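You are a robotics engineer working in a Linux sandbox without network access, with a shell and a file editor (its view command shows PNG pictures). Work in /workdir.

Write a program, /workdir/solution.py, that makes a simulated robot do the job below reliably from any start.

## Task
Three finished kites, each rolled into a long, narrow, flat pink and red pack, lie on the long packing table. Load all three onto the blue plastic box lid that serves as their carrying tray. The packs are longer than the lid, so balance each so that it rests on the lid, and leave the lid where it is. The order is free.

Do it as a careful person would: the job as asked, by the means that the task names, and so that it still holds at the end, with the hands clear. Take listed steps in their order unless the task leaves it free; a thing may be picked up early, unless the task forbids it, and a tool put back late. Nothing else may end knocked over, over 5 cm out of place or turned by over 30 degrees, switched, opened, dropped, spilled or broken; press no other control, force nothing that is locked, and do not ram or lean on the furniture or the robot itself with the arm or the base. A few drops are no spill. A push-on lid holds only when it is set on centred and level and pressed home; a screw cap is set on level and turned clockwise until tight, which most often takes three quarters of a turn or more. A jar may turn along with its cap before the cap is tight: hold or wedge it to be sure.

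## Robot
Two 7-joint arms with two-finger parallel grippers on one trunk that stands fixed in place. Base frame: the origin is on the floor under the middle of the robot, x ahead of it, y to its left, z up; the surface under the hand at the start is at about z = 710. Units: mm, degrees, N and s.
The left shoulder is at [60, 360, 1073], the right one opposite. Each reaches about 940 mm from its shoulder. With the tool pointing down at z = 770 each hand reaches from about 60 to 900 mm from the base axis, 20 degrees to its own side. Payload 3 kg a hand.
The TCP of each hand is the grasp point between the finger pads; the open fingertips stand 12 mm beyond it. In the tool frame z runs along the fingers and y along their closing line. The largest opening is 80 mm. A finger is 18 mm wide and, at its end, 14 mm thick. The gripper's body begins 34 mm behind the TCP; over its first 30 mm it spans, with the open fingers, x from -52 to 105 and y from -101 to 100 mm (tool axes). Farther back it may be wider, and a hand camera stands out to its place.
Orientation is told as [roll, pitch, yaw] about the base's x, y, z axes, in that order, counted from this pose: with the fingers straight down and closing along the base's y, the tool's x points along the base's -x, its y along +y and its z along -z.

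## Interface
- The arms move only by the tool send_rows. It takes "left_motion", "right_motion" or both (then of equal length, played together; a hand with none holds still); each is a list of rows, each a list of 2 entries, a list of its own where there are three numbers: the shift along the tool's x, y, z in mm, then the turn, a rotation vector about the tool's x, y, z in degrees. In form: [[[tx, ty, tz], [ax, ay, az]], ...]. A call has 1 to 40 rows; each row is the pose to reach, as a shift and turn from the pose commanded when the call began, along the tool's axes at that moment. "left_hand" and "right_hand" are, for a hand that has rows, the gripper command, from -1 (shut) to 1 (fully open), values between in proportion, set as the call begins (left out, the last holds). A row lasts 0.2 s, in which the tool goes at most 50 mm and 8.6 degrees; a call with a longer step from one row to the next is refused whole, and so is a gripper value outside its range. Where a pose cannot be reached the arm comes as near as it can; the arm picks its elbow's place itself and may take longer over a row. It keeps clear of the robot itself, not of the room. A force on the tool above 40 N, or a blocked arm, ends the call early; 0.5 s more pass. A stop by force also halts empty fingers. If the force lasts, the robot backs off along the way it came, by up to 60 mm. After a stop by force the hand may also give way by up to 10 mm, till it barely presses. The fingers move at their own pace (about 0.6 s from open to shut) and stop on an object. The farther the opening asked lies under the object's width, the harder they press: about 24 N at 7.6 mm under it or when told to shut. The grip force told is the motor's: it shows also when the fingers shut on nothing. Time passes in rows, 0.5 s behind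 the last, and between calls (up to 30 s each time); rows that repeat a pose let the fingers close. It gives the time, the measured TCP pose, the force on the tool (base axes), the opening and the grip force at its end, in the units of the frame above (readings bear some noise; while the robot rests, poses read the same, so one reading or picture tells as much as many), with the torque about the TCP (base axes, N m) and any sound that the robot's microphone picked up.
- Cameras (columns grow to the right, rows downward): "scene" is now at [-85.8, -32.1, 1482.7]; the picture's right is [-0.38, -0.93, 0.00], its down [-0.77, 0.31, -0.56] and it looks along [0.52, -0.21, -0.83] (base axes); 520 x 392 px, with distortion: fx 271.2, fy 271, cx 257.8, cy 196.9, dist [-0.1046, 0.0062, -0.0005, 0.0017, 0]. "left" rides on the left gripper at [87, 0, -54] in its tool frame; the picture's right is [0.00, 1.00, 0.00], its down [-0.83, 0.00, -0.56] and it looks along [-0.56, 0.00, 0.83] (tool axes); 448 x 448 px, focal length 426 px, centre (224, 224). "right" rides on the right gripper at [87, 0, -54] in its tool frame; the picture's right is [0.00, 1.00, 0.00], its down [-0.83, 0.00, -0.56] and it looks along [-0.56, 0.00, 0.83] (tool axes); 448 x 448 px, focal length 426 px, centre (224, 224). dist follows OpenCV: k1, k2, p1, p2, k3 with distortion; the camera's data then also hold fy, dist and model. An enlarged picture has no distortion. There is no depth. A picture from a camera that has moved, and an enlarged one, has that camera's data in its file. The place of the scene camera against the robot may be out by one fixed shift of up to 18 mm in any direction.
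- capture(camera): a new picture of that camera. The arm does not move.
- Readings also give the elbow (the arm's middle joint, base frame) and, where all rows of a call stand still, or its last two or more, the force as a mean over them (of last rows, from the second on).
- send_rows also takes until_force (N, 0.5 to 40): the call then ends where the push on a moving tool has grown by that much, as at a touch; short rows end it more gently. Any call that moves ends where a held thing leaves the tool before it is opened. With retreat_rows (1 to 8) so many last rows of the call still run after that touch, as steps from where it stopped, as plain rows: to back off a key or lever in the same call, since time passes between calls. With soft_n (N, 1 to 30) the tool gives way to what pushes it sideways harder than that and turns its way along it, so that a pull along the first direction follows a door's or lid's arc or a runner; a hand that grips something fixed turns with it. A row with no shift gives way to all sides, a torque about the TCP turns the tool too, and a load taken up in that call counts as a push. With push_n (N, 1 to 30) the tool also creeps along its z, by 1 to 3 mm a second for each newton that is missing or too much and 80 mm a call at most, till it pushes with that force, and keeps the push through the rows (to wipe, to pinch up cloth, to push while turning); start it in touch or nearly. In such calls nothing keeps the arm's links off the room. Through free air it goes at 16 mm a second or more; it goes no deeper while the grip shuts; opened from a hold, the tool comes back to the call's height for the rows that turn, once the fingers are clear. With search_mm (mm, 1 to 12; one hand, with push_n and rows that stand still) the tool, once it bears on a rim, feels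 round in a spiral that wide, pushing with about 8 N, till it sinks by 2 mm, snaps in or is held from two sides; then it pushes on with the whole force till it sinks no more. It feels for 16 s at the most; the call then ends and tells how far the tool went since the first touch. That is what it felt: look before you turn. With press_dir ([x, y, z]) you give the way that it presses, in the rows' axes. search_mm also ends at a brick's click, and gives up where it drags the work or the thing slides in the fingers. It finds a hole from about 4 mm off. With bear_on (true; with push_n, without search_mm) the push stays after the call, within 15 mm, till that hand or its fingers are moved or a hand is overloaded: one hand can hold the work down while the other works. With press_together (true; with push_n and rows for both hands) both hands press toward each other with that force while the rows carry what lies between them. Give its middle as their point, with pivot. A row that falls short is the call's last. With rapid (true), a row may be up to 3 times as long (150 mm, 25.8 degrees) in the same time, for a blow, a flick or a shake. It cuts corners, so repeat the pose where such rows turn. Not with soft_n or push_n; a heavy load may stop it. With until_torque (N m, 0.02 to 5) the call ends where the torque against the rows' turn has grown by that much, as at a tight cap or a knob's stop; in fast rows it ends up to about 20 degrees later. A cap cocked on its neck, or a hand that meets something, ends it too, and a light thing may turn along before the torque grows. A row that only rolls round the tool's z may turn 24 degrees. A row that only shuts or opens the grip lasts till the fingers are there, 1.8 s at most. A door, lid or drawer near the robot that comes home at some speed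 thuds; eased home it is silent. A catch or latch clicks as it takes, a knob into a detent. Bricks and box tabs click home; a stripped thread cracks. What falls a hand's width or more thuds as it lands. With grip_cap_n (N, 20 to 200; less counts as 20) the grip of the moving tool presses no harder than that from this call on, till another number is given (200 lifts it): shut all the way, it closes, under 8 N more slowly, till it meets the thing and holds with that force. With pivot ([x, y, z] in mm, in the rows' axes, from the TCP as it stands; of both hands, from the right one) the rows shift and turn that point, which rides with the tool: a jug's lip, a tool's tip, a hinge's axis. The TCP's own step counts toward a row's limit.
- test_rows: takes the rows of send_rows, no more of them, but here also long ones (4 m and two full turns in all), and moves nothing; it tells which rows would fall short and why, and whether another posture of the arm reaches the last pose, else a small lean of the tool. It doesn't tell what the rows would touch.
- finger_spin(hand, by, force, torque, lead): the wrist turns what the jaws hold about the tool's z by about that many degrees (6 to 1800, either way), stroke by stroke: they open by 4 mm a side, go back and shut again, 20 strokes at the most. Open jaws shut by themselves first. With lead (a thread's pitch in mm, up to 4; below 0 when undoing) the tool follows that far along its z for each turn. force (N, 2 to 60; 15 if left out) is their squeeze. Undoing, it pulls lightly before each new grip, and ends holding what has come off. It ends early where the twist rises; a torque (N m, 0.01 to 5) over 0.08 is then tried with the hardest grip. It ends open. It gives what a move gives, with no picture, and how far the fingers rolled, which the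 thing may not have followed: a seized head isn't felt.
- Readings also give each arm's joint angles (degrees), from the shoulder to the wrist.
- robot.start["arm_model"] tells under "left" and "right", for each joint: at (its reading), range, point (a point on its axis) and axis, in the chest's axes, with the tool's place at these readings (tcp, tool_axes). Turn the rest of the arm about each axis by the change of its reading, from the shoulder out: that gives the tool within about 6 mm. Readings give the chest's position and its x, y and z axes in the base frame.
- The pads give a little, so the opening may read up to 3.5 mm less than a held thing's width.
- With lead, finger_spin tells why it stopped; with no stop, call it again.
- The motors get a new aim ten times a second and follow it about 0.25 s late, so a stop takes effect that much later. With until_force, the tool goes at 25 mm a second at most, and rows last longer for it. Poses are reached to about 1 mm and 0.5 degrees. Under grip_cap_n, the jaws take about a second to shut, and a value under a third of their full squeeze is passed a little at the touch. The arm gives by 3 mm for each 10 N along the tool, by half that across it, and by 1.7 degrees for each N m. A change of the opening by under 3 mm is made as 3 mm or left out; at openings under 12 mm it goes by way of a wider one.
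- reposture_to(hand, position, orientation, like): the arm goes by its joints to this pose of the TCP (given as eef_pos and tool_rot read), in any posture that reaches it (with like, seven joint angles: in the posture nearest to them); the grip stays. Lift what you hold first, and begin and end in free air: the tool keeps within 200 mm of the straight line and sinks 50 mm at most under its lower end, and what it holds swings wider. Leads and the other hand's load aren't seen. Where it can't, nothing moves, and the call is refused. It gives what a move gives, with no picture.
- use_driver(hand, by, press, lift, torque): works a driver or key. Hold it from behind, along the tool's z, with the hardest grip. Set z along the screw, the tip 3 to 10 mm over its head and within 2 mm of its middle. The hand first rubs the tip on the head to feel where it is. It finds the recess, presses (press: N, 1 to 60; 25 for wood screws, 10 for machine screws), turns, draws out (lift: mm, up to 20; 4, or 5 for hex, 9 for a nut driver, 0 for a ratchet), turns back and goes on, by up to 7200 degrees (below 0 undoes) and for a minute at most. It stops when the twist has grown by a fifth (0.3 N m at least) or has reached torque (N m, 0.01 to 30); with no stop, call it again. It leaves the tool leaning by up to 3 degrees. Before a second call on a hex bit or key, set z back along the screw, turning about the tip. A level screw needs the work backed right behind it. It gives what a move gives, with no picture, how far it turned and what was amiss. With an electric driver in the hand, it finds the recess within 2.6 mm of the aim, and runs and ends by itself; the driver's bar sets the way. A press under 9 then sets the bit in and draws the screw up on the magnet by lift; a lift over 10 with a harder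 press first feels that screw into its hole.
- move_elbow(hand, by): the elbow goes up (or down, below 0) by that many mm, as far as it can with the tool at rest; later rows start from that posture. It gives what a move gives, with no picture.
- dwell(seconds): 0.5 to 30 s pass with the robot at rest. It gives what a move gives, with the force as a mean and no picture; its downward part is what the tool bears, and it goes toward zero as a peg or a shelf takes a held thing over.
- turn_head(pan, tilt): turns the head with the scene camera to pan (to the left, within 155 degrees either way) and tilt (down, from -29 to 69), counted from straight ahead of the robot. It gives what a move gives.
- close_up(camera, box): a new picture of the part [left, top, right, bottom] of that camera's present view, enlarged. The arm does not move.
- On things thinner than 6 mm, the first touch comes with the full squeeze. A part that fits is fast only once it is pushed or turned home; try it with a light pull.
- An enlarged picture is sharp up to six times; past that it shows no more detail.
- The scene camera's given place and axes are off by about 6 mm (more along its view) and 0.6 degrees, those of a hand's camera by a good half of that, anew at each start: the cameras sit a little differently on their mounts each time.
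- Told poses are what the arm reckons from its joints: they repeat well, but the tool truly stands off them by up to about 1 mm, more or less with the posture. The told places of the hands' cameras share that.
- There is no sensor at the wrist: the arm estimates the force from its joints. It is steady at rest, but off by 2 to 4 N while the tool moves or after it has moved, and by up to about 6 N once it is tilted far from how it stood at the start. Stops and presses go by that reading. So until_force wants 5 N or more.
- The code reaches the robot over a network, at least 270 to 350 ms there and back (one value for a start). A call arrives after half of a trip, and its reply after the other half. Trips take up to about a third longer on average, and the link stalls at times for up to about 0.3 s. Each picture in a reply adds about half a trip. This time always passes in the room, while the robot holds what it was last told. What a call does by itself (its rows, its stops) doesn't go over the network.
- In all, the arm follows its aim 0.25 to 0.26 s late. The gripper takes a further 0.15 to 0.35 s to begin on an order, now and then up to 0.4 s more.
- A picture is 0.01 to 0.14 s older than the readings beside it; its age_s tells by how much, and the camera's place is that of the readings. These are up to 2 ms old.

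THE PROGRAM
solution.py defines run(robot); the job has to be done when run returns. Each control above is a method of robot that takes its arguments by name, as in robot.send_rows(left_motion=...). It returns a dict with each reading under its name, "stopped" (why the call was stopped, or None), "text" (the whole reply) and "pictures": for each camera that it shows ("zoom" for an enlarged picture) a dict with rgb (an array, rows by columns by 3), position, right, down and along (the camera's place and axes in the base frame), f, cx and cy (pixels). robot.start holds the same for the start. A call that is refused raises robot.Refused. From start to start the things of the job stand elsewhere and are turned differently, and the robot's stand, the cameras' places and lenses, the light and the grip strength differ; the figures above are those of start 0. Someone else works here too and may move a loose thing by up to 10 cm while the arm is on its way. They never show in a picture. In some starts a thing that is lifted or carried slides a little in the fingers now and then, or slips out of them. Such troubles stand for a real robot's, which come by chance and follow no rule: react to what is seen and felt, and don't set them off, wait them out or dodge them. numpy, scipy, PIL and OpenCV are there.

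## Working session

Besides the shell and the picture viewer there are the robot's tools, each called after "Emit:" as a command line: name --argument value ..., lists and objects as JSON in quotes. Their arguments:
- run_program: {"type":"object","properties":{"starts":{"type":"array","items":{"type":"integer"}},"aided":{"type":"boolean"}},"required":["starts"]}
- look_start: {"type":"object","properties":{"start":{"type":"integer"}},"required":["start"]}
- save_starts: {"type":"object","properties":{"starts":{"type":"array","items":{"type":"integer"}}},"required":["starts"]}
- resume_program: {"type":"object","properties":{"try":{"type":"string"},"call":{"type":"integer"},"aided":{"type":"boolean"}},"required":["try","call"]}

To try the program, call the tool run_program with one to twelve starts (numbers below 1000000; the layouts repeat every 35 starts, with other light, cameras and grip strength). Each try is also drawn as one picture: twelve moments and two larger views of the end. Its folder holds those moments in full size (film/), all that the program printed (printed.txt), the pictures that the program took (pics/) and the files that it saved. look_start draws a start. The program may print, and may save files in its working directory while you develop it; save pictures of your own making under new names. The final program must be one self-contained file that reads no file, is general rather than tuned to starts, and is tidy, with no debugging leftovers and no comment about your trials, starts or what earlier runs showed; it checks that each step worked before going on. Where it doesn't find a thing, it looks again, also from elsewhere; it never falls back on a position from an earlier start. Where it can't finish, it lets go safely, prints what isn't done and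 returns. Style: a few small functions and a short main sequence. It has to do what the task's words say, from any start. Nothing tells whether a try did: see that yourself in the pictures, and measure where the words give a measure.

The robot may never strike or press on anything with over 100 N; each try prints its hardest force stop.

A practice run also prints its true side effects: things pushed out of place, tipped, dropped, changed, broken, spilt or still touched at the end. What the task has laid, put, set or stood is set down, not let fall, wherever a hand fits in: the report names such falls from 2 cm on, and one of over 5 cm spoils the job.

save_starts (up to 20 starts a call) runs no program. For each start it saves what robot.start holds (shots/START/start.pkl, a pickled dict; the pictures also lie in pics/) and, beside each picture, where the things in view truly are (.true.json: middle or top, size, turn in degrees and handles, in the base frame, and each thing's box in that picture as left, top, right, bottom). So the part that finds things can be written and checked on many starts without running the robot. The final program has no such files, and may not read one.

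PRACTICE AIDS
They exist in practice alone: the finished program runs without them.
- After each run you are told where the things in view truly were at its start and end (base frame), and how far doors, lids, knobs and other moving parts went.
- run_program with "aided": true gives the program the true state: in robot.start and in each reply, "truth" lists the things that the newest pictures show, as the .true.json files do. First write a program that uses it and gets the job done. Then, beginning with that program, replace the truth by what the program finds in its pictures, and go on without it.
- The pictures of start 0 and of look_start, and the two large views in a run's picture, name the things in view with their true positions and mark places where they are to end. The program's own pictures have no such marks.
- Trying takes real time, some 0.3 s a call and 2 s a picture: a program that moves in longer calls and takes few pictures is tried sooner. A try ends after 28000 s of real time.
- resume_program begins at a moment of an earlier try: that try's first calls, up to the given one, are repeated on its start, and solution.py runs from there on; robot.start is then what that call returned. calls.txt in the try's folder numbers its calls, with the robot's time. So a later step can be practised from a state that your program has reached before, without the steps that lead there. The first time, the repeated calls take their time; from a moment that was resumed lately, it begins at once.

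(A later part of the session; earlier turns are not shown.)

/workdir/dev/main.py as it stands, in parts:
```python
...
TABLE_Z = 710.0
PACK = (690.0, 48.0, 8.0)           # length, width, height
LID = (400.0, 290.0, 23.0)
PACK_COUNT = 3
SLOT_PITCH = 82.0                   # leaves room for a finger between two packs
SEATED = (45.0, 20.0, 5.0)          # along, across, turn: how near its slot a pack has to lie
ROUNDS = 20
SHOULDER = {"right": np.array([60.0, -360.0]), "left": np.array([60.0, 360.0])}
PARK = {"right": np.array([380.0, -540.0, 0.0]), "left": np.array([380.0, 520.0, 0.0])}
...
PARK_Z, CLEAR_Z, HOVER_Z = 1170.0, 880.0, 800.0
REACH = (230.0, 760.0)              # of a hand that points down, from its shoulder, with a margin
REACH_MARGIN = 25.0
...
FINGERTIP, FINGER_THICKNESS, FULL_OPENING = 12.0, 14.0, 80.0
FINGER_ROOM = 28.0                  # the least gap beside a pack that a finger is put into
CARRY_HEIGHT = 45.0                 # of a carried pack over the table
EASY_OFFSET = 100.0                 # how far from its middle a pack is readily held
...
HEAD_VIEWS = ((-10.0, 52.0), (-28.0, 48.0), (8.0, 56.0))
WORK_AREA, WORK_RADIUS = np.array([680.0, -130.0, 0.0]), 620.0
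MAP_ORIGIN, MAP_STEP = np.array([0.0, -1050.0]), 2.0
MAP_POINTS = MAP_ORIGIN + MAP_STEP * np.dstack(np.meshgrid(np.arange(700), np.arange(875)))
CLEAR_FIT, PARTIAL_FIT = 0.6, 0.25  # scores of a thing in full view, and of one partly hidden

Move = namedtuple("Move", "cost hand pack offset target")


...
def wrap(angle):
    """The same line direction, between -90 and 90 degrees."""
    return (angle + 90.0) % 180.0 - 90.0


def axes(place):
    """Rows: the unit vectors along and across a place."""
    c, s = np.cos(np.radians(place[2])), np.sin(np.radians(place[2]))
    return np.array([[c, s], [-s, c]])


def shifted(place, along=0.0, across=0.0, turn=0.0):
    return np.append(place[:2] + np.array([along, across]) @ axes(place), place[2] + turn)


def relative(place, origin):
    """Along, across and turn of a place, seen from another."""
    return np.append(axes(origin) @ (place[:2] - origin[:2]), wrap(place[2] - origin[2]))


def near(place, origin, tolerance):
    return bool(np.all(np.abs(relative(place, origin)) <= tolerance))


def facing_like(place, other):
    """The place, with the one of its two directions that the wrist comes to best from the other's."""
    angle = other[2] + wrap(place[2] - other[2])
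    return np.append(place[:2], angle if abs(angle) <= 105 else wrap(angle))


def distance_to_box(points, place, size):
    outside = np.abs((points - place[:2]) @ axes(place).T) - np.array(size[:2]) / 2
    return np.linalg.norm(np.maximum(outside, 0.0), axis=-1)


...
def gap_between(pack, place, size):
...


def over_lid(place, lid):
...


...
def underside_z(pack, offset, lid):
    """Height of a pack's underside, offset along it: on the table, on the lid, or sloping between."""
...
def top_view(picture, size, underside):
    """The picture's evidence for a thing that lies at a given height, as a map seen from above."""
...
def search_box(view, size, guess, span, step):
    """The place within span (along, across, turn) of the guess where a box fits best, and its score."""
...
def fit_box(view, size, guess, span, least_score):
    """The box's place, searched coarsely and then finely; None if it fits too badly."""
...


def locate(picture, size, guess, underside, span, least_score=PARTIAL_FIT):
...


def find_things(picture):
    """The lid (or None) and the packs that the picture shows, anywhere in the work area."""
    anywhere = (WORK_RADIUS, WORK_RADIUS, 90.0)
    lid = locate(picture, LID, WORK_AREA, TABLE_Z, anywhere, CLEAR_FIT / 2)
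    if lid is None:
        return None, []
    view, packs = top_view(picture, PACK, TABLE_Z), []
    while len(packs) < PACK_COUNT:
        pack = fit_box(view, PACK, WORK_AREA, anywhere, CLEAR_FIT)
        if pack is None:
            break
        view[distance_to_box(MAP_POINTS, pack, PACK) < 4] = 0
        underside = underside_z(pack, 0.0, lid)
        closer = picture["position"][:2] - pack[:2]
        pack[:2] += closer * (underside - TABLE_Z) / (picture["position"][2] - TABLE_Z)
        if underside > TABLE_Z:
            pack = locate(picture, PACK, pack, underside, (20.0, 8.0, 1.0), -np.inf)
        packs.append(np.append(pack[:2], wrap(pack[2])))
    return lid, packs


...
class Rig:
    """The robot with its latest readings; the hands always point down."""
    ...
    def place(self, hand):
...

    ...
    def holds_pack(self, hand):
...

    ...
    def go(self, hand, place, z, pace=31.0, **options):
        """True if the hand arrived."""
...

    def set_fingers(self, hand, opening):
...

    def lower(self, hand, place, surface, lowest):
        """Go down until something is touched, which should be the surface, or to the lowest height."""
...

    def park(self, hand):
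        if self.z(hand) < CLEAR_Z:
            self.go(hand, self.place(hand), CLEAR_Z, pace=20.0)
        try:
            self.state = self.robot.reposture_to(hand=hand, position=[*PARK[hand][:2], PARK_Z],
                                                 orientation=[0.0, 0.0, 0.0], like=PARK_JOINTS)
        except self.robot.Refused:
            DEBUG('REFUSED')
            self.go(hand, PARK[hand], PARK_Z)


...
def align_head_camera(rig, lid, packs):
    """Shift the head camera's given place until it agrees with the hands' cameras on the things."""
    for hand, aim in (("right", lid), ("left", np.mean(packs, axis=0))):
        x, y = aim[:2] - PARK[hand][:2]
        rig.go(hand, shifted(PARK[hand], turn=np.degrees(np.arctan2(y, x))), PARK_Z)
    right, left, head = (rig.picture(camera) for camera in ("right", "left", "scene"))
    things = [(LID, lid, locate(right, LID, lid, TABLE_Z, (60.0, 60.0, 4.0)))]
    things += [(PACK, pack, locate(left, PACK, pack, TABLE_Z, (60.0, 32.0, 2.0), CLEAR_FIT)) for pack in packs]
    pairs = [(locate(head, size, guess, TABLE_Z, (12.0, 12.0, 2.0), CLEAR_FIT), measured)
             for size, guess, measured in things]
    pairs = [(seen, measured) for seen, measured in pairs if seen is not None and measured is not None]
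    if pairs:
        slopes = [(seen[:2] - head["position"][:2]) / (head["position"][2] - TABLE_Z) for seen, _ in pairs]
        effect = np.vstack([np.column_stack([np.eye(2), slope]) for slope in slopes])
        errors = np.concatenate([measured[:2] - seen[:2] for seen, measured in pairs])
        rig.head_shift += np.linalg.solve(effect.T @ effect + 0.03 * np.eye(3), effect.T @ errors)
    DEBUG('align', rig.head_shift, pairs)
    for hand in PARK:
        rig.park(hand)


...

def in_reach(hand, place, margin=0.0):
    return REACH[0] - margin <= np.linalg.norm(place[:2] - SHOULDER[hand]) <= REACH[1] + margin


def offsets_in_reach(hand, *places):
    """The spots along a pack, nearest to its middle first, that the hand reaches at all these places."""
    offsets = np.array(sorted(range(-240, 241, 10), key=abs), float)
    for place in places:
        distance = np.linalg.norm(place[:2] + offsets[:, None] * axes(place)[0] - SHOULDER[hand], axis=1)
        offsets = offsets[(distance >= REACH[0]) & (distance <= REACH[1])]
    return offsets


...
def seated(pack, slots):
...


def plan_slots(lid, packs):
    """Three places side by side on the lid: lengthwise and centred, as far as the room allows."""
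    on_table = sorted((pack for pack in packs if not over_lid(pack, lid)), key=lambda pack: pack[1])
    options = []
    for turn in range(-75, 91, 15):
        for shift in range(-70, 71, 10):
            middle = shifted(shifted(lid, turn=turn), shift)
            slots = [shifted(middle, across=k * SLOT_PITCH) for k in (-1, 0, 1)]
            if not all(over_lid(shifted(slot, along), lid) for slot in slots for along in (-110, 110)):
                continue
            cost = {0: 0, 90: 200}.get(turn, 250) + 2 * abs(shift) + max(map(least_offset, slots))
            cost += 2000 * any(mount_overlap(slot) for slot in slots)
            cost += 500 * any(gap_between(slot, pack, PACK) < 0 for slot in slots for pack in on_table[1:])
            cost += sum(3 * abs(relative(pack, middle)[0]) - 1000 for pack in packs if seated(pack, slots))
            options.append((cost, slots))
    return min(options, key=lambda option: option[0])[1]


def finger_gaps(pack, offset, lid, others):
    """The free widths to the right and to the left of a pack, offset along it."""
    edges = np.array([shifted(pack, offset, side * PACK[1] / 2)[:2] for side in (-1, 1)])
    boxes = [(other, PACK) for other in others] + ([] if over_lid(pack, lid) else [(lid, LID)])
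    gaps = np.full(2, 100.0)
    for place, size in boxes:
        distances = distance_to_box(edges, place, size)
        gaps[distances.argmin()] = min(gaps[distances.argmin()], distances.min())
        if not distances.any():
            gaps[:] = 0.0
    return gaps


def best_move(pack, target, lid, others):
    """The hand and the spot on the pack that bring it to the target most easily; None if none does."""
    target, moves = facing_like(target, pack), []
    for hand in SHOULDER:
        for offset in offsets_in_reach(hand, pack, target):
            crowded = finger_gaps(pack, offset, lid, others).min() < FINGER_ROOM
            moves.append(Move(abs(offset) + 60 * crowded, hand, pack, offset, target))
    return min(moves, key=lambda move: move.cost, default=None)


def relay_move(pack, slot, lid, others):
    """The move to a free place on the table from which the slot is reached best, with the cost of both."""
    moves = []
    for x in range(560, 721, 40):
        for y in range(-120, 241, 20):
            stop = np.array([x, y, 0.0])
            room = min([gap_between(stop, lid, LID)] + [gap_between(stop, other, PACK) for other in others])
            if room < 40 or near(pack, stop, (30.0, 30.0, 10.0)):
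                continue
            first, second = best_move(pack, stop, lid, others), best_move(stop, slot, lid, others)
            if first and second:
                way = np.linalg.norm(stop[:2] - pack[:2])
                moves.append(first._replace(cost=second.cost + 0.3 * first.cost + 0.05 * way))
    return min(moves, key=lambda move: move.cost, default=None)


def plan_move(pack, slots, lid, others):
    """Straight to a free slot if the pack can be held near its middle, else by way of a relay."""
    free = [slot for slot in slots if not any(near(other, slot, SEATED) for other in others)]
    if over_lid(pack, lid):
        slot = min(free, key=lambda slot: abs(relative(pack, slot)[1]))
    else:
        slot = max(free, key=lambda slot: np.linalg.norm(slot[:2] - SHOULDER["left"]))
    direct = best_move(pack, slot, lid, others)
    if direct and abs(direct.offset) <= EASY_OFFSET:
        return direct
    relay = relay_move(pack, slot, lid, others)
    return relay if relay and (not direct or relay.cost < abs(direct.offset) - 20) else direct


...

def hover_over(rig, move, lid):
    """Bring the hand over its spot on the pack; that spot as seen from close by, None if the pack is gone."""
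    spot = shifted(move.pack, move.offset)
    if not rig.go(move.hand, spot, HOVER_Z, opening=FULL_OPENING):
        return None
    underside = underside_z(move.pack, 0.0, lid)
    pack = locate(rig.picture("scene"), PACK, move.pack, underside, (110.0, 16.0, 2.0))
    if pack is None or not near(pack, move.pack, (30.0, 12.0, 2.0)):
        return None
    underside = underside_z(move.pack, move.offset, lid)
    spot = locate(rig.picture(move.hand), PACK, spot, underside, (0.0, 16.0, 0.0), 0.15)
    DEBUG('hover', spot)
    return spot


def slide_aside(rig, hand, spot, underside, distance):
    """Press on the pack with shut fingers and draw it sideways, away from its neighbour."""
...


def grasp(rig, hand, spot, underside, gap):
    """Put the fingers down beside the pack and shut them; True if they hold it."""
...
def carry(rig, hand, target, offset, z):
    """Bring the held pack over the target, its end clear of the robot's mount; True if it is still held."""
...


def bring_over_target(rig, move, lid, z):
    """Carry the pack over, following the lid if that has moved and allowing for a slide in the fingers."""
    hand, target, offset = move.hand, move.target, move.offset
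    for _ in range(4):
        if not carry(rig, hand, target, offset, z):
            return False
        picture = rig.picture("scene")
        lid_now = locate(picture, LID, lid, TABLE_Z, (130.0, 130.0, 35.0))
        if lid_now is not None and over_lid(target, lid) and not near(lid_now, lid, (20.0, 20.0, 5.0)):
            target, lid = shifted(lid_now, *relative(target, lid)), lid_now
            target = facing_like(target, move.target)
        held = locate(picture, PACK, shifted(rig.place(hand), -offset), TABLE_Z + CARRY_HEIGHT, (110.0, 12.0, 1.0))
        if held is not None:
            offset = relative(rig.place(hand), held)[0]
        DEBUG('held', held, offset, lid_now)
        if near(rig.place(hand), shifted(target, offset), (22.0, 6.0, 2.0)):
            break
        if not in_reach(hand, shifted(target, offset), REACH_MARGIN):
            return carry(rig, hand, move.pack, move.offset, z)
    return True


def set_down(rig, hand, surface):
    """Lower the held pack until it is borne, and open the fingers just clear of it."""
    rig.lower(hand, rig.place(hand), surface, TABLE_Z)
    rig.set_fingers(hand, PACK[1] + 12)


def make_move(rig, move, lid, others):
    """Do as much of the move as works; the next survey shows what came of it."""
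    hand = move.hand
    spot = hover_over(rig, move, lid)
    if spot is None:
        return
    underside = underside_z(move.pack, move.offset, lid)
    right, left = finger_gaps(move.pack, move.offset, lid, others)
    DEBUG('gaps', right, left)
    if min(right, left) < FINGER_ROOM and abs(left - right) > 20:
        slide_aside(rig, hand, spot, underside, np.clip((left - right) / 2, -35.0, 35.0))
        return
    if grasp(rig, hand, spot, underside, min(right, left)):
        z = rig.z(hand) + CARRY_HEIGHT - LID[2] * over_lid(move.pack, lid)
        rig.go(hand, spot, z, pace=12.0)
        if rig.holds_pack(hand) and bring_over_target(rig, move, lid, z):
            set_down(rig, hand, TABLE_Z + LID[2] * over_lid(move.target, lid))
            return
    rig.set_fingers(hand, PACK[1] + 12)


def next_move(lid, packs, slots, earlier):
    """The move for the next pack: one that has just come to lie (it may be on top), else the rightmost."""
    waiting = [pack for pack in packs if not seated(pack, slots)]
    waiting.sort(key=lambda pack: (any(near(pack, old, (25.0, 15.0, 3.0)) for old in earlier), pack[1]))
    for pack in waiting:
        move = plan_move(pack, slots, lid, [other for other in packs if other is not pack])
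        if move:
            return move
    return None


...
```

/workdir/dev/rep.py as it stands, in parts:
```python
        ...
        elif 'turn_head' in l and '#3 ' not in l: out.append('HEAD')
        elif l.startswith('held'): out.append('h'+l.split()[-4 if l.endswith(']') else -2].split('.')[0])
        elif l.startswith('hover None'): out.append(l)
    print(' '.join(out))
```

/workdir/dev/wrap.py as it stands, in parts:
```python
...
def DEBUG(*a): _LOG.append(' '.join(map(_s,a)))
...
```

View /workdir/dev/o.png

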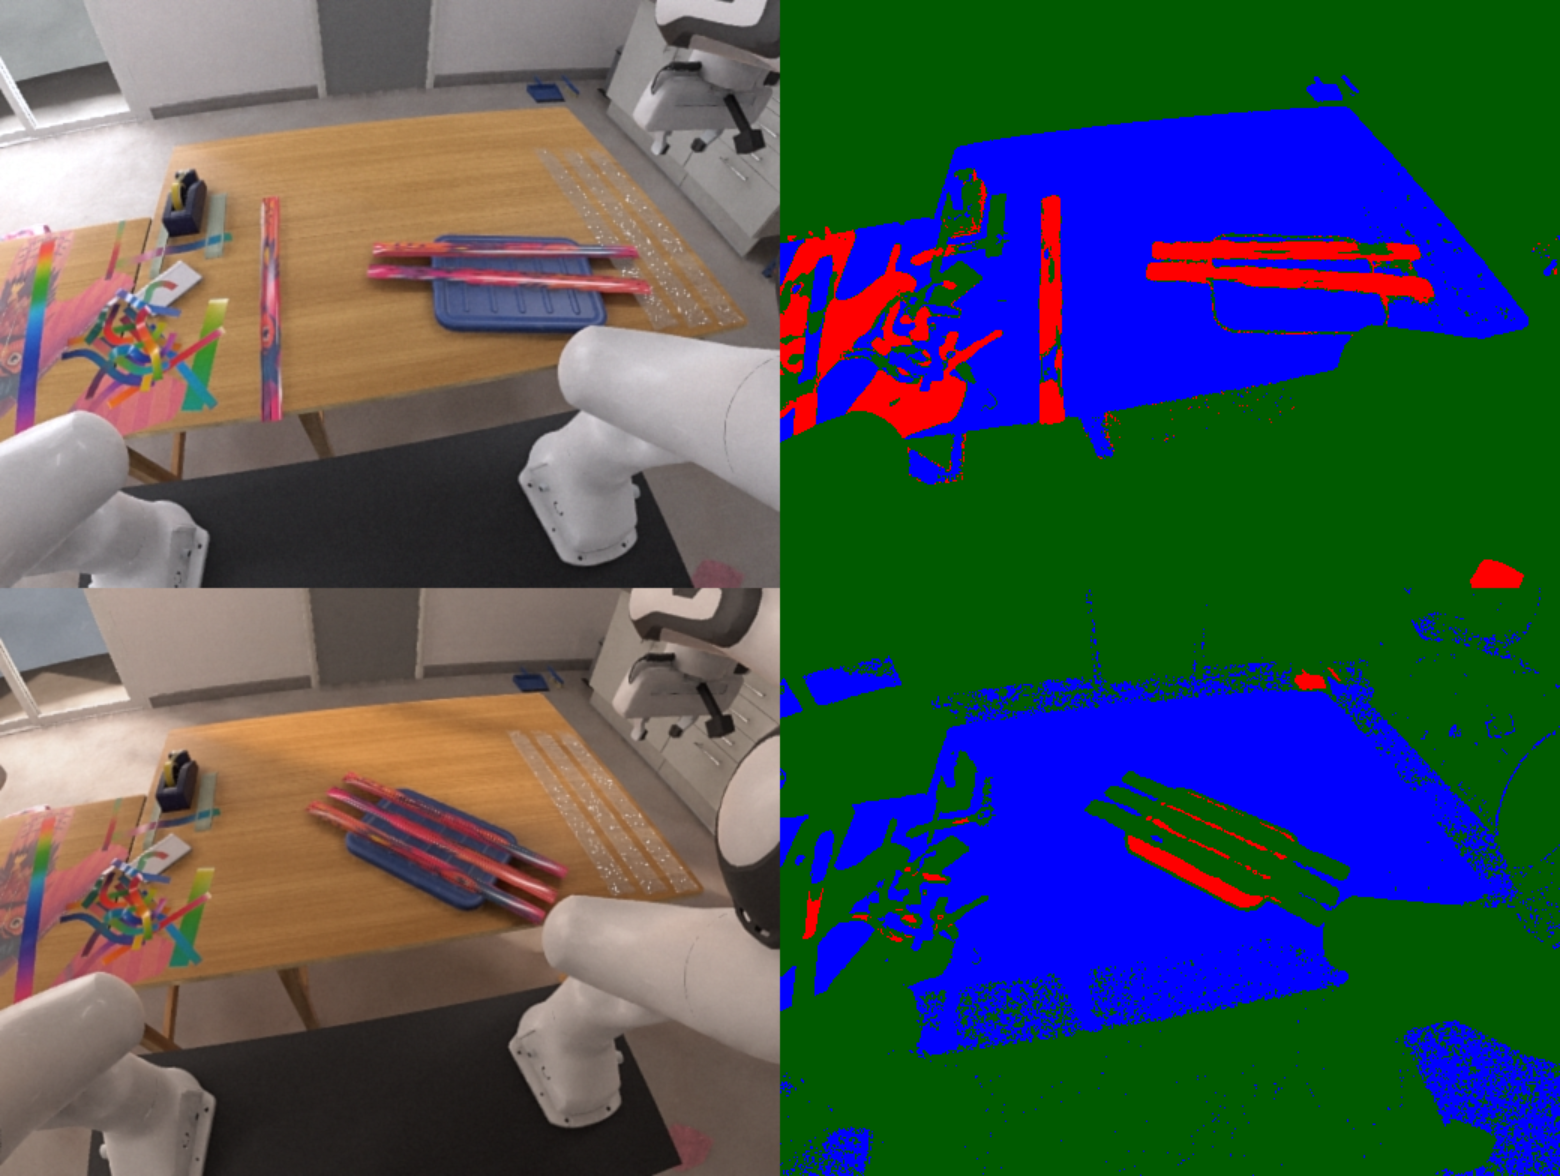

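```bash
cd /workdir && cp dev/main.py dev/main_v1.py && python3 - <<'E'
import re
s=open('dev/main.py').read()
def rep(a,b,n=1):
    global s
    assert s.count(a)==n,(a,s.count(a))
    s=s.replace(a,b)
def func(name,new):
    global s
    m=re.search(r'^def %s\(.*?(?=^\S|\Z)'%name,s[s.index('def %s('%name):].replace('\n','\n',1),re.S|re.M)
    i=s.index('def %s('%name)
    j=re.search(r'\n\n\n(?=\S)',s[i:])
    j=i+j.start() if j else len(s)
    s=s[:i]+new.strip('\n')+s[j:] if new else s[:i]+s[j+3:]
rep('SEATED = (45.0, 20.0, 5.0) ','SEATED = (45.0, 20.0, 3.0) ')
rep('CARRY_HEIGHT = 45.0                 # of a carried pack over the table','CARRY_HEIGHT = 80.0                 # over the table: a pack that sags in the fingers still clears the load')
rep('CLEAR_FIT, PARTIAL_FIT = 0.6, 0.25  # scores of a thing in full view, and of one partly hidden',
    'CLEAR_FIT, PARTIAL_FIT = 0.6, 0.15  # least scores of a thing in full view, and of one mostly hidden\nBETTER_FIT = 0.1                    # gain in score that tells that a thing has been moved')
rep('Move = namedtuple("Move", "cost hand pack offset target")',
    'Move = namedtuple("Move", "cost hand pack offset target")\nRoom = namedtuple("Room", "lid others failures")   # what a move of one pack has to allow for')
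func('find_things','''
def moved_to(picture, size, place, underside, span):
    """Where a partly hidden thing has gone, if a place within span fits clearly better; else None."""
    view = top_view(picture, size, underside)
    _, score = search_box(view, size, place, (16.0, 16.0, 2.0), 4.0)
    DEBUG('stay', score)
    return fit_box(view, size, place, span, score + BETTER_FIT)


def find_packs(picture, lid):
    """The packs that the picture shows, anywhere in the work area."""
    view, packs = top_view(picture, PACK, TABLE_Z), []
    while len(packs) < PACK_COUNT:
        pack = fit_box(view, PACK, WORK_AREA, WORK_SPAN, CLEAR_FIT)
        if pack is None:
            break
        view[distance_to_box(MAP_POINTS, pack, PACK) < 4] = 0
        underside = underside_z(pack, 0.0, lid)
        closer = picture["position"][:2] - pack[:2]
        pack[:2] += closer * (underside - TABLE_Z) / (picture["position"][2] - TABLE_Z)
        if underside > TABLE_Z:
            pack = locate(picture, PACK, pack, underside, (20.0, 8.0, 1.0), -np.inf)
        packs.append(np.append(pack[:2], wrap(pack[2])))
    return packs
''')
rep('WORK_AREA, WORK_RADIUS = np.array([680.0, -130.0, 0.0]), 620.0','WORK_AREA, WORK_SPAN = np.array([680.0, -130.0, 0.0]), (620.0, 620.0, 90.0)')
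rep('''    def park(self, hand):
''','''    def look_from_park(self, hand, aim):
        """The hand camera's picture, with the parked hand turned toward a place."""
        x, y = aim[:2] - PARK[hand][:2]
        self.go(hand, shifted(PARK[hand], turn=np.degrees(np.arctan2(y, x))), PARK_Z)
        picture = self.picture(hand)
        self.park(hand)
        return picture

    def park(self, hand):
''')
func('survey','''
def views(rig):
    """Pictures of the table, from one viewpoint after another."""
    for pan, tilt in HEAD_VIEWS:
        if not np.allclose(rig.state["head pan, tilt"], (pan, tilt), atol=1.0):
            rig.state = rig.robot.turn_head(pan=pan, tilt=tilt)
        yield rig.picture("scene")
    for hand in PARK:
        yield rig.look_from_park(hand, WORK_AREA)


def survey(rig):
    """The lid (or None) and the packs, looking from as many viewpoints as it takes to find them all."""
    lid, packs = None, []
    for picture in views(rig):
        if lid is None:
            lid = locate(picture, LID, WORK_AREA, TABLE_Z, WORK_SPAN)
        if lid is not None:
            packs += [pack for pack in find_packs(picture, lid)
                      if not any(near(pack, known, (150.0, 35.0, 5.0)) for known in packs)]
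        if len(packs) >= PACK_COUNT:
            break
    DEBUG('survey', lid, packs)
    return lid, packs[:PACK_COUNT]
''')
rep('''    for hand, aim in (("right", lid), ("left", np.mean(packs, axis=0))):
        x, y = aim[:2] - PARK[hand][:2]
        rig.go(hand, shifted(PARK[hand], turn=np.degrees(np.arctan2(y, x))), PARK_Z)
    right, left, head = (rig.picture(camera) for camera in ("right", "left", "scene"))
    things = [(LID, lid, locate(right, LID, lid, TABLE_Z, (60.0, 60.0, 4.0)))]
''','''    right, left = rig.look_from_park("right", lid), rig.look_from_park("left", np.mean(packs, axis=0))
    head = rig.picture("scene")
    things = [(LID, lid, locate(right, LID, lid, TABLE_Z, (60.0, 60.0, 4.0), CLEAR_FIT / 2))]
''')
rep('''    DEBUG('align', rig.head_shift, pairs)
    for hand in PARK:
        rig.park(hand)
''','''    DEBUG('align', rig.head_shift, pairs)
''')
func('in_reach','''
def in_reach(hand, points, margin=0.0):
    distance = np.linalg.norm(points - SHOULDER[hand], axis=-1)
    return (distance >= REACH[0] - margin) & (distance <= REACH[1] + margin)
''')
rep('''        distance = np.linalg.norm(place[:2] + offsets[:, None] * axes(place)[0] - SHOULDER[hand], axis=1)
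        offsets = offsets[(distance >= REACH[0]) & (distance <= REACH[1])]
''','''        offsets = offsets[in_reach(hand, place[:2] + offsets[:, None] * axes(place)[0])]
''')
rep('''            cost += sum(3 * abs(relative(pack, middle)[0]) - 1000 for pack in packs if seated(pack, slots))
''','')
rep('''    on_table = sorted((pack for pack in packs if not over_lid(pack, lid)), key=lambda pack: pack[1])
    options = []
''','''    later, options = sorted(packs, key=lambda pack: pack[1])[1:], []
''')
rep('for pack in on_table[1:])','for pack in later)')
rep('''def finger_gaps(pack, offset, lid, others):''','''def finger_gaps(pack, offset, room):''')
rep('''    boxes = [(other, PACK) for other in others] + ([] if over_lid(pack, lid) else [(lid, LID)])''',
    '''    boxes = [(other, PACK) for other in room.others] + ([] if over_lid(pack, room.lid) else [(room.lid, LID)])''')
func('best_move','''
def best_move(pack, target, room):
    """The hand and the spot on the pack that bring it to the target most easily; None if none does."""
    target, moves = facing_like(target, pack), []
    for hand in SHOULDER:
        failed_spots = [shifted(move.pack, move.offset) for move in room.failures if move.hand == hand]
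        for offset in offsets_in_reach(hand, pack, target):
            crowded = finger_gaps(pack, offset, room).min() < FINGER_ROOM
            failed = sum(near(shifted(pack, offset), spot, (40.0, 15.0, 5.0)) for spot in failed_spots)
            moves.append(Move(abs(offset) + 60 * crowded + 100 * max(0, failed - 1), hand, pack, offset, target))
    return min(moves, key=lambda move: move.cost, default=None)
''')
func('relay_move','''
def relay_move(pack, slot, room):
    """The move to a free place on the table from which the slot is reached best, with the cost of both."""
    boxes, moves = [(room.lid, LID)] + [(other, PACK) for other in room.others], []
    for x in range(560, 721, 40):
        for y in range(-120, 241, 20):
            stop = np.array([x, y, 0.0])
            if min(gap_between(stop, *box) for box in boxes) < 40 or near(pack, stop, (30.0, 30.0, 10.0)):
                continue
            first, second = best_move(pack, stop, room), best_move(stop, slot, room)
            if first and second:
                way = np.linalg.norm(stop[:2] - pack[:2])
                moves.append(first._replace(cost=second.cost + 0.3 * first.cost + 0.05 * way))
    return min(moves, key=lambda move: move.cost, default=None)
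''')
func('plan_move','''
def plan_move(pack, slots, room):
    """Straight to a free slot if the pack can be held near its middle, else by way of a relay."""
    free = [slot for slot in slots if not any(near(other, slot, SEATED) for other in room.others)]
    if over_lid(pack, room.lid):
        slot = min(free, key=lambda slot: abs(relative(pack, slot)[1]))
    else:
        slot = max(free, key=lambda slot: np.linalg.norm(slot[:2] - SHOULDER["left"]))
    direct = best_move(pack, slot, room)
    if direct and (abs(direct.offset) <= EASY_OFFSET or over_lid(pack, room.lid)):
        return direct
    relay = relay_move(pack, slot, room)
    return relay if relay and (not direct or relay.cost < abs(direct.offset) - 20) else direct


def next_move(waiting, packs, earlier, slots, lid, failures):
    """The move for the next pack: one that has just come to lie (it may be on top), else the rightmost."""
    for pack in sorted(waiting, key=lambda pack: (any(near(pack, old, (25.0, 15.0, 3.0)) for old in earlier), pack[1])):
        room = Room(lid, [other for other in packs if other is not pack], failures)
        move = plan_move(pack, slots, room)
        if move:
            return move, room
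    return None, None
''')
func('hover_over','''
def hover_over(rig, move, lid):
    """Bring the hand over its spot on the pack; that spot as seen from close by, None if the pack has gone."""
    spot = shifted(move.pack, move.offset)
    if not rig.go(move.hand, spot, HOVER_Z, opening=FULL_OPENING):
        return None
    underside = underside_z(move.pack, 0.0, lid)
    if moved_to(rig.picture("scene"), PACK, move.pack, underside, (110.0, 16.0, 6.0)) is not None:
        return None
    underside = underside_z(move.pack, move.offset, lid)
    seen = locate(rig.picture(move.hand), PACK, spot, underside, (0.0, 28.0, 0.0))
    DEBUG('hover', seen)
    return seen if seen is not None and near(seen, spot, (5.0, 22.0, 1.0)) else None
''')
func('bring_over_target','''
def bring_over_target(rig, move, lid, z):
    """Carry the pack over, following the lid if that is moved meanwhile; True if it is still held."""
    target = move.target
    for _ in range(3):
        if not carry(rig, move.hand, target, move.offset, z):
            return False
        moved = moved_to(rig.picture("scene"), LID, lid, TABLE_Z, (130.0, 130.0, 35.0))
        if moved is None or not over_lid(target, lid):
            break
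        target, lid = facing_like(shifted(moved, *relative(target, lid)), target), moved
        if not in_reach(move.hand, shifted(target, move.offset)[:2], REACH_MARGIN):
            target = move.pack
    return True
''')
func('set_down','''
def set_down(rig, hand, surface):
    """Lower the held pack until it is borne; True if the fingers still had it then."""
    rig.go(hand, rig.place(hand), TABLE_Z + LID[2] + PACK[2] + FINGERTIP + 8, pace=8.0)
    rig.lower(hand, rig.place(hand), surface, TABLE_Z)
    return rig.holds_pack(hand)
''')
func('make_move','''
def make_move(rig, move, room):
    """Do as much of the move as works; True if the pack was set down. The next survey shows the rest."""
    hand, lid = move.hand, room.lid
    spot = hover_over(rig, move, lid)
    if spot is None:
        return False
    underside = underside_z(move.pack, move.offset, lid)
    right, left = finger_gaps(move.pack, move.offset, room)
    DEBUG('gaps', right, left)
    if min(right, left) < FINGER_ROOM and abs(left - right) > 20:
        slide_aside(rig, hand, spot, underside, np.clip((left - right) / 2, -35.0, 35.0))
        return False
    done = grasp(rig, hand, spot, underside, min(right, left))
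    if done:
        z = rig.z(hand) + CARRY_HEIGHT - LID[2] * over_lid(move.pack, lid)
        rig.go(hand, spot, z, pace=12.0)
        done = (rig.holds_pack(hand) and bring_over_target(rig, move, lid, z)
                and set_down(rig, hand, TABLE_Z + LID[2] * over_lid(move.target, lid)))
    rig.set_fingers(hand, PACK[1] + 12)
    return done
''')
i=s.rindex('def next_move(')
s=s[:i]+'''# ---------------------------------------------------------------- the job

def load_packs(rig):
    """Move pack after pack until all are seated; what is left undone, or None."""
    lid, slots, filled, earlier, failures = None, [], [], [], []
    for round_number in range(ROUNDS + 1):
        seen, packs = survey(rig)
        if seen is None:
            return "the lid was not found"
        if lid is None or not near(seen, lid, (20.0, 20.0, 5.0)):
            lid, slots = seen, plan_slots(seen, packs)
            filled = [slot for slot in slots if any(near(pack, slot, SEATED) for pack in packs)]
        waiting = [pack for pack in packs if not seated(pack, filled)]
        move, room = next_move(waiting, packs, earlier, slots, lid, failures)
        DEBUG('plan', slots, move)
        if move is None or round_number == ROUNDS:
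            break
        filled = [slot for slot in filled if any(near(pack, slot, SEATED) for pack in room.others)]
        if make_move(rig, move, room):
            filled += [slot for slot in slots if near(move.target, slot, SEATED)]
        else:
            failures.append(move)
        rig.park(move.hand)
        earlier = packs
    missing = PACK_COUNT - len(packs) + len(waiting)
    return f"{missing} of the {PACK_COUNT} packs could not be seated on the lid" if missing else None


def run(robot):
    rig = Rig(robot)
    for hand in PARK:
        rig.park(hand)
    lid, packs = survey(rig)
    if packs:
        align_head_camera(rig, lid, packs)
    undone = load_packs(rig)
    print(f"Not done: {undone}." if undone else "Done: all three packs lie balanced on the lid.")
'''
rep('''            options.append((cost, slots))''','''            cost -= 1000 * sum(seated(pack, slots) for pack in packs)
            options.append((cost, slots))''')
open('dev/main.py','w').write(s)
E
cat dev/main.py dev/wrap.py > solution.py; python3 -c "import solution"; cat dev/t3.py
```

```text
import sys,time,json; sys.path.insert(0,'.')
from solution import *
import solution
for s in range(35):
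    T=json.load(open(f'shots/{s}/pics/000_scene.true.json'))['things']
    packs=[np.array([*t['centre'][:2],wrap(t['yaw']-90)]) for t in T if t['name']=='packed kite']
    lid=[np.array([*t['centre'][:2],wrap(t['yaw'])]) for t in T if t['name']=='box lid'][0]
    out=[];earlier=[];t=time.time()
    for i in range(9):
        slots=plan_slots(lid,packs); m=next_move(lid,packs,slots,earlier)
        if i==0: lay=relative(slots[1],lid)
        if m is None: break
        g=finger_gaps(m.pack,m.offset,lid,[p for p in packs if p is not m.pack])
        earlier=packs
        if g.min()<FINGER_ROOM and abs(g[0]-g[1])>20:
            new=shifted(m.pack,0,np.clip((g[1]-g[0])/2,-35,35)); out.append('slide')
        else:
            new=np.append(m.target[:2],wrap(m.target[2])); out.append(f"{m.hand[0]}{m.offset:.0f}"+('' if over_lid(m.target,lid) else f'>({m.target[0]:.0f},{m.target[1]:.0f})'))
        packs=[new if p is m.pack else p for p in packs]
    print(s,lid,lay,out,sum(seated(p,slots) for p in packs),'%.1f'%(time.time()-t))
```

```bash
cd /workdir && python3 - <<'E'
s=open('dev/t3.py').read()
s=s.replace("""    for i in range(9):
        slots=plan_slots(lid,packs); m=next_move(lid,packs,slots,earlier)
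""","""    slots=plan_slots(lid,packs)
    for i in range(9):
        m,room=next_move([p for p in packs if not seated(p,slots)],packs,earlier,slots,lid,[])
""").replace("m.offset,lid,[p for p in packs if p is not m.pack])","m.offset,room)")
open('dev/t3.py','w').write(s)
s=open('dev/rep.py').read()
s=s.replace("""        elif l.startswith('held'): out.append('h'+l.split()[-4 if l.endswith(']') else -2].split('.')[0])
""","""        elif 'TRUE' in l:
            cur=[(m[1],[float(v) for v in m[2].split()],int(m[3]),int(m[4])) for m in re.finditer(r'([pb])\\[(.*?)\\](\\d+)-(\\d+)',l)]
            for n,c,a,b in cur:
                if n=='p' and b-a>11: out.append(f'<pitch {a}-{b}>')
                if n=='b':
                    if lid0 is None: lid0=c
                    if abs(c[0]-lid0[0])+abs(c[1]-lid0[1])+abs(c[3]-lid0[3])>3: out.append(f'<LID {c}>'); lid0=c
            last=l
""").replace("    out=[]\n","    out=[];lid0=None;last=''\n").replace("    print(' '.join(out))","    print(' '.join(out),last)")
open('dev/rep.py','w').write(s)
E
python3 dev/t3.py
```

```text
0 [ 507. -431.   78.] [0. 0. 0.] ['r0', 'r-10', 'l0>(600,160)', 'r0'] 3 0.4
1 [ 665. -244.   52.] [0. 0. 0.] ['l-100>(640,80)', 'r0', 'r-100', 'l0>(600,160)', 'r0'] 3 0.2
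2 [ 830. -304.   33.] [0. 0. 0.] ['r-70', 'r-70', 'l0>(640,120)', 'r0'] 3 0.3
3 [ 887. -211.   -6.] [0. 0. 0.] ['r-70', 'r-90', 'r-120'] 3 0.3
4 [ 884. -204.  -79.] [  0.   0. -90.] ['r-90', 'r-80', 'l0>(640,220)', 'r-90'] 3 0.2
5 [ 609. -259.   46.] [0. 0. 0.] ['r-30', 'r-100', 'l0'] 3 0.1
6 [ 455. -415.   59.] [20. -0.  0.] ['r0', 'r0', 'r-60'] 3 0.1
7 [ 745. -470.  -26.] [0. 0. 0.] ['r20', 'r0', 'l0>(600,160)', 'r0'] 3 0.5
8 [ 548. -422.  -21.] [10.  0.  0.] ['r-50', 'r0', 'r-60'] 3 0.1
9 [ 509. -254.   46.] [10. -0.  0.] ['r0', 'l0', 'l0'] 3 0.1
10 [ 566. -225.   80.] [-10.  -0.   0.] ['l-70>(640,80)', 'r0', 'l40', 'l0'] 3 0.1
11 [ 585. -428.  -47.] [0. 0. 0.] ['r0', 'r0', 'l0>(600,160)', 'r0'] 3 0.5
12 [ 525. -260.   -6.] [30. -0.  0.] ['r0', 'l-60', 'l0'] 3 0.1
13 [ 435. -292.   81.] [-50.   0.   0.] ['r0', 'r0', 'l0'] 3 0.1
14 [ 691. -266.   -4.] [0. 0. 0.] ['r-20', 'r-100', 'l-100'] 3 0.1
15 [ 843. -203.    1.] [0. 0. 0.] ['r-30', 'r-40', 'l0>(640,180)', 'r-60'] 3 0.4
16 [ 635. -314.   55.] [0. 0. 0.] ['r0', 'r0', 'r-10'] 3 0.1
17 [ 694. -297.  -89.] [0. 0. 0.] ['r0', 'r0', 'r-60'] 3 0.1
18 [ 558. -301.  -16.] [0. 0. 0.] ['r0', 'r-50', 'l-30'] 3 0.1
19 [ 818. -432.   73.] [  0.   0. -90.] ['r0', 'r-60', 'l0>(640,160)', 'r-30'] 3 0.5
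20 [ 791. -364.   22.] [0. 0. 0.] ['r-10', 'r0', 'r-60'] 3 0.1
21 [ 813. -232.  -18.] [0. 0. 0.] ['r0', 'r-10', 'r-60'] 3 0.1
22 [ 737. -509.   21.] [0. 0. 0.] ['r0', 'r0', 'l-40>(680,60)', 'r0'] 3 0.4
23 [ 529. -383.  -15.] [30.  0.  0.] ['r0', 'r-10', 'l0>(600,160)', 'r0'] 3 0.6
24 [ 534. -252.   35.] [10.  0.  0.] ['r-20', 'r0', 'l0'] 3 0.1
25 [ 600. -272.   78.] [0. 0. 0.] ['r0', 'r-50', 'l20'] 3 0.1
26 [ 728. -380.   14.] [0. 0. 0.] ['r0', 'r-10', 'l0>(560,200)', 'r0'] 3 0.5
27 [ 504. -362.    4.] [50.  0.  0.] ['r0', 'slide', 'r0', 'r-90'] 3 0.1
28 [ 681. -400.   22.] [0. 0. 0.] ['r0', 'r-10', 'l0>(600,160)', 'r0'] 3 0.5
29 [ 584. -284.  -31.] [0. 0. 0.] ['r0', 'l-80', 'l-50'] 3 0.1
30 [ 437. -284.   66.] [0. 0. 0.] ['r0', 'r0', 'l0'] 3 0.1
31 [ 766. -384.   48.] [0. 0. 0.] ['r-20', 'r0', 'r-100'] 3 0.1
32 [ 532. -412.   67.] [0. 0. 0.] ['r0', 'r0', 'r-50'] 3 0.1
33 [ 693. -503.   52.] [0. 0. 0.] ['r0', 'r-20', 'r-100'] 3 0.1
34 [ 651. -237.  -28.] [0. 0. 0.] ['l-130>(680,60)', 'r0', 'r-50', 'l-70'] 3 0.1
```

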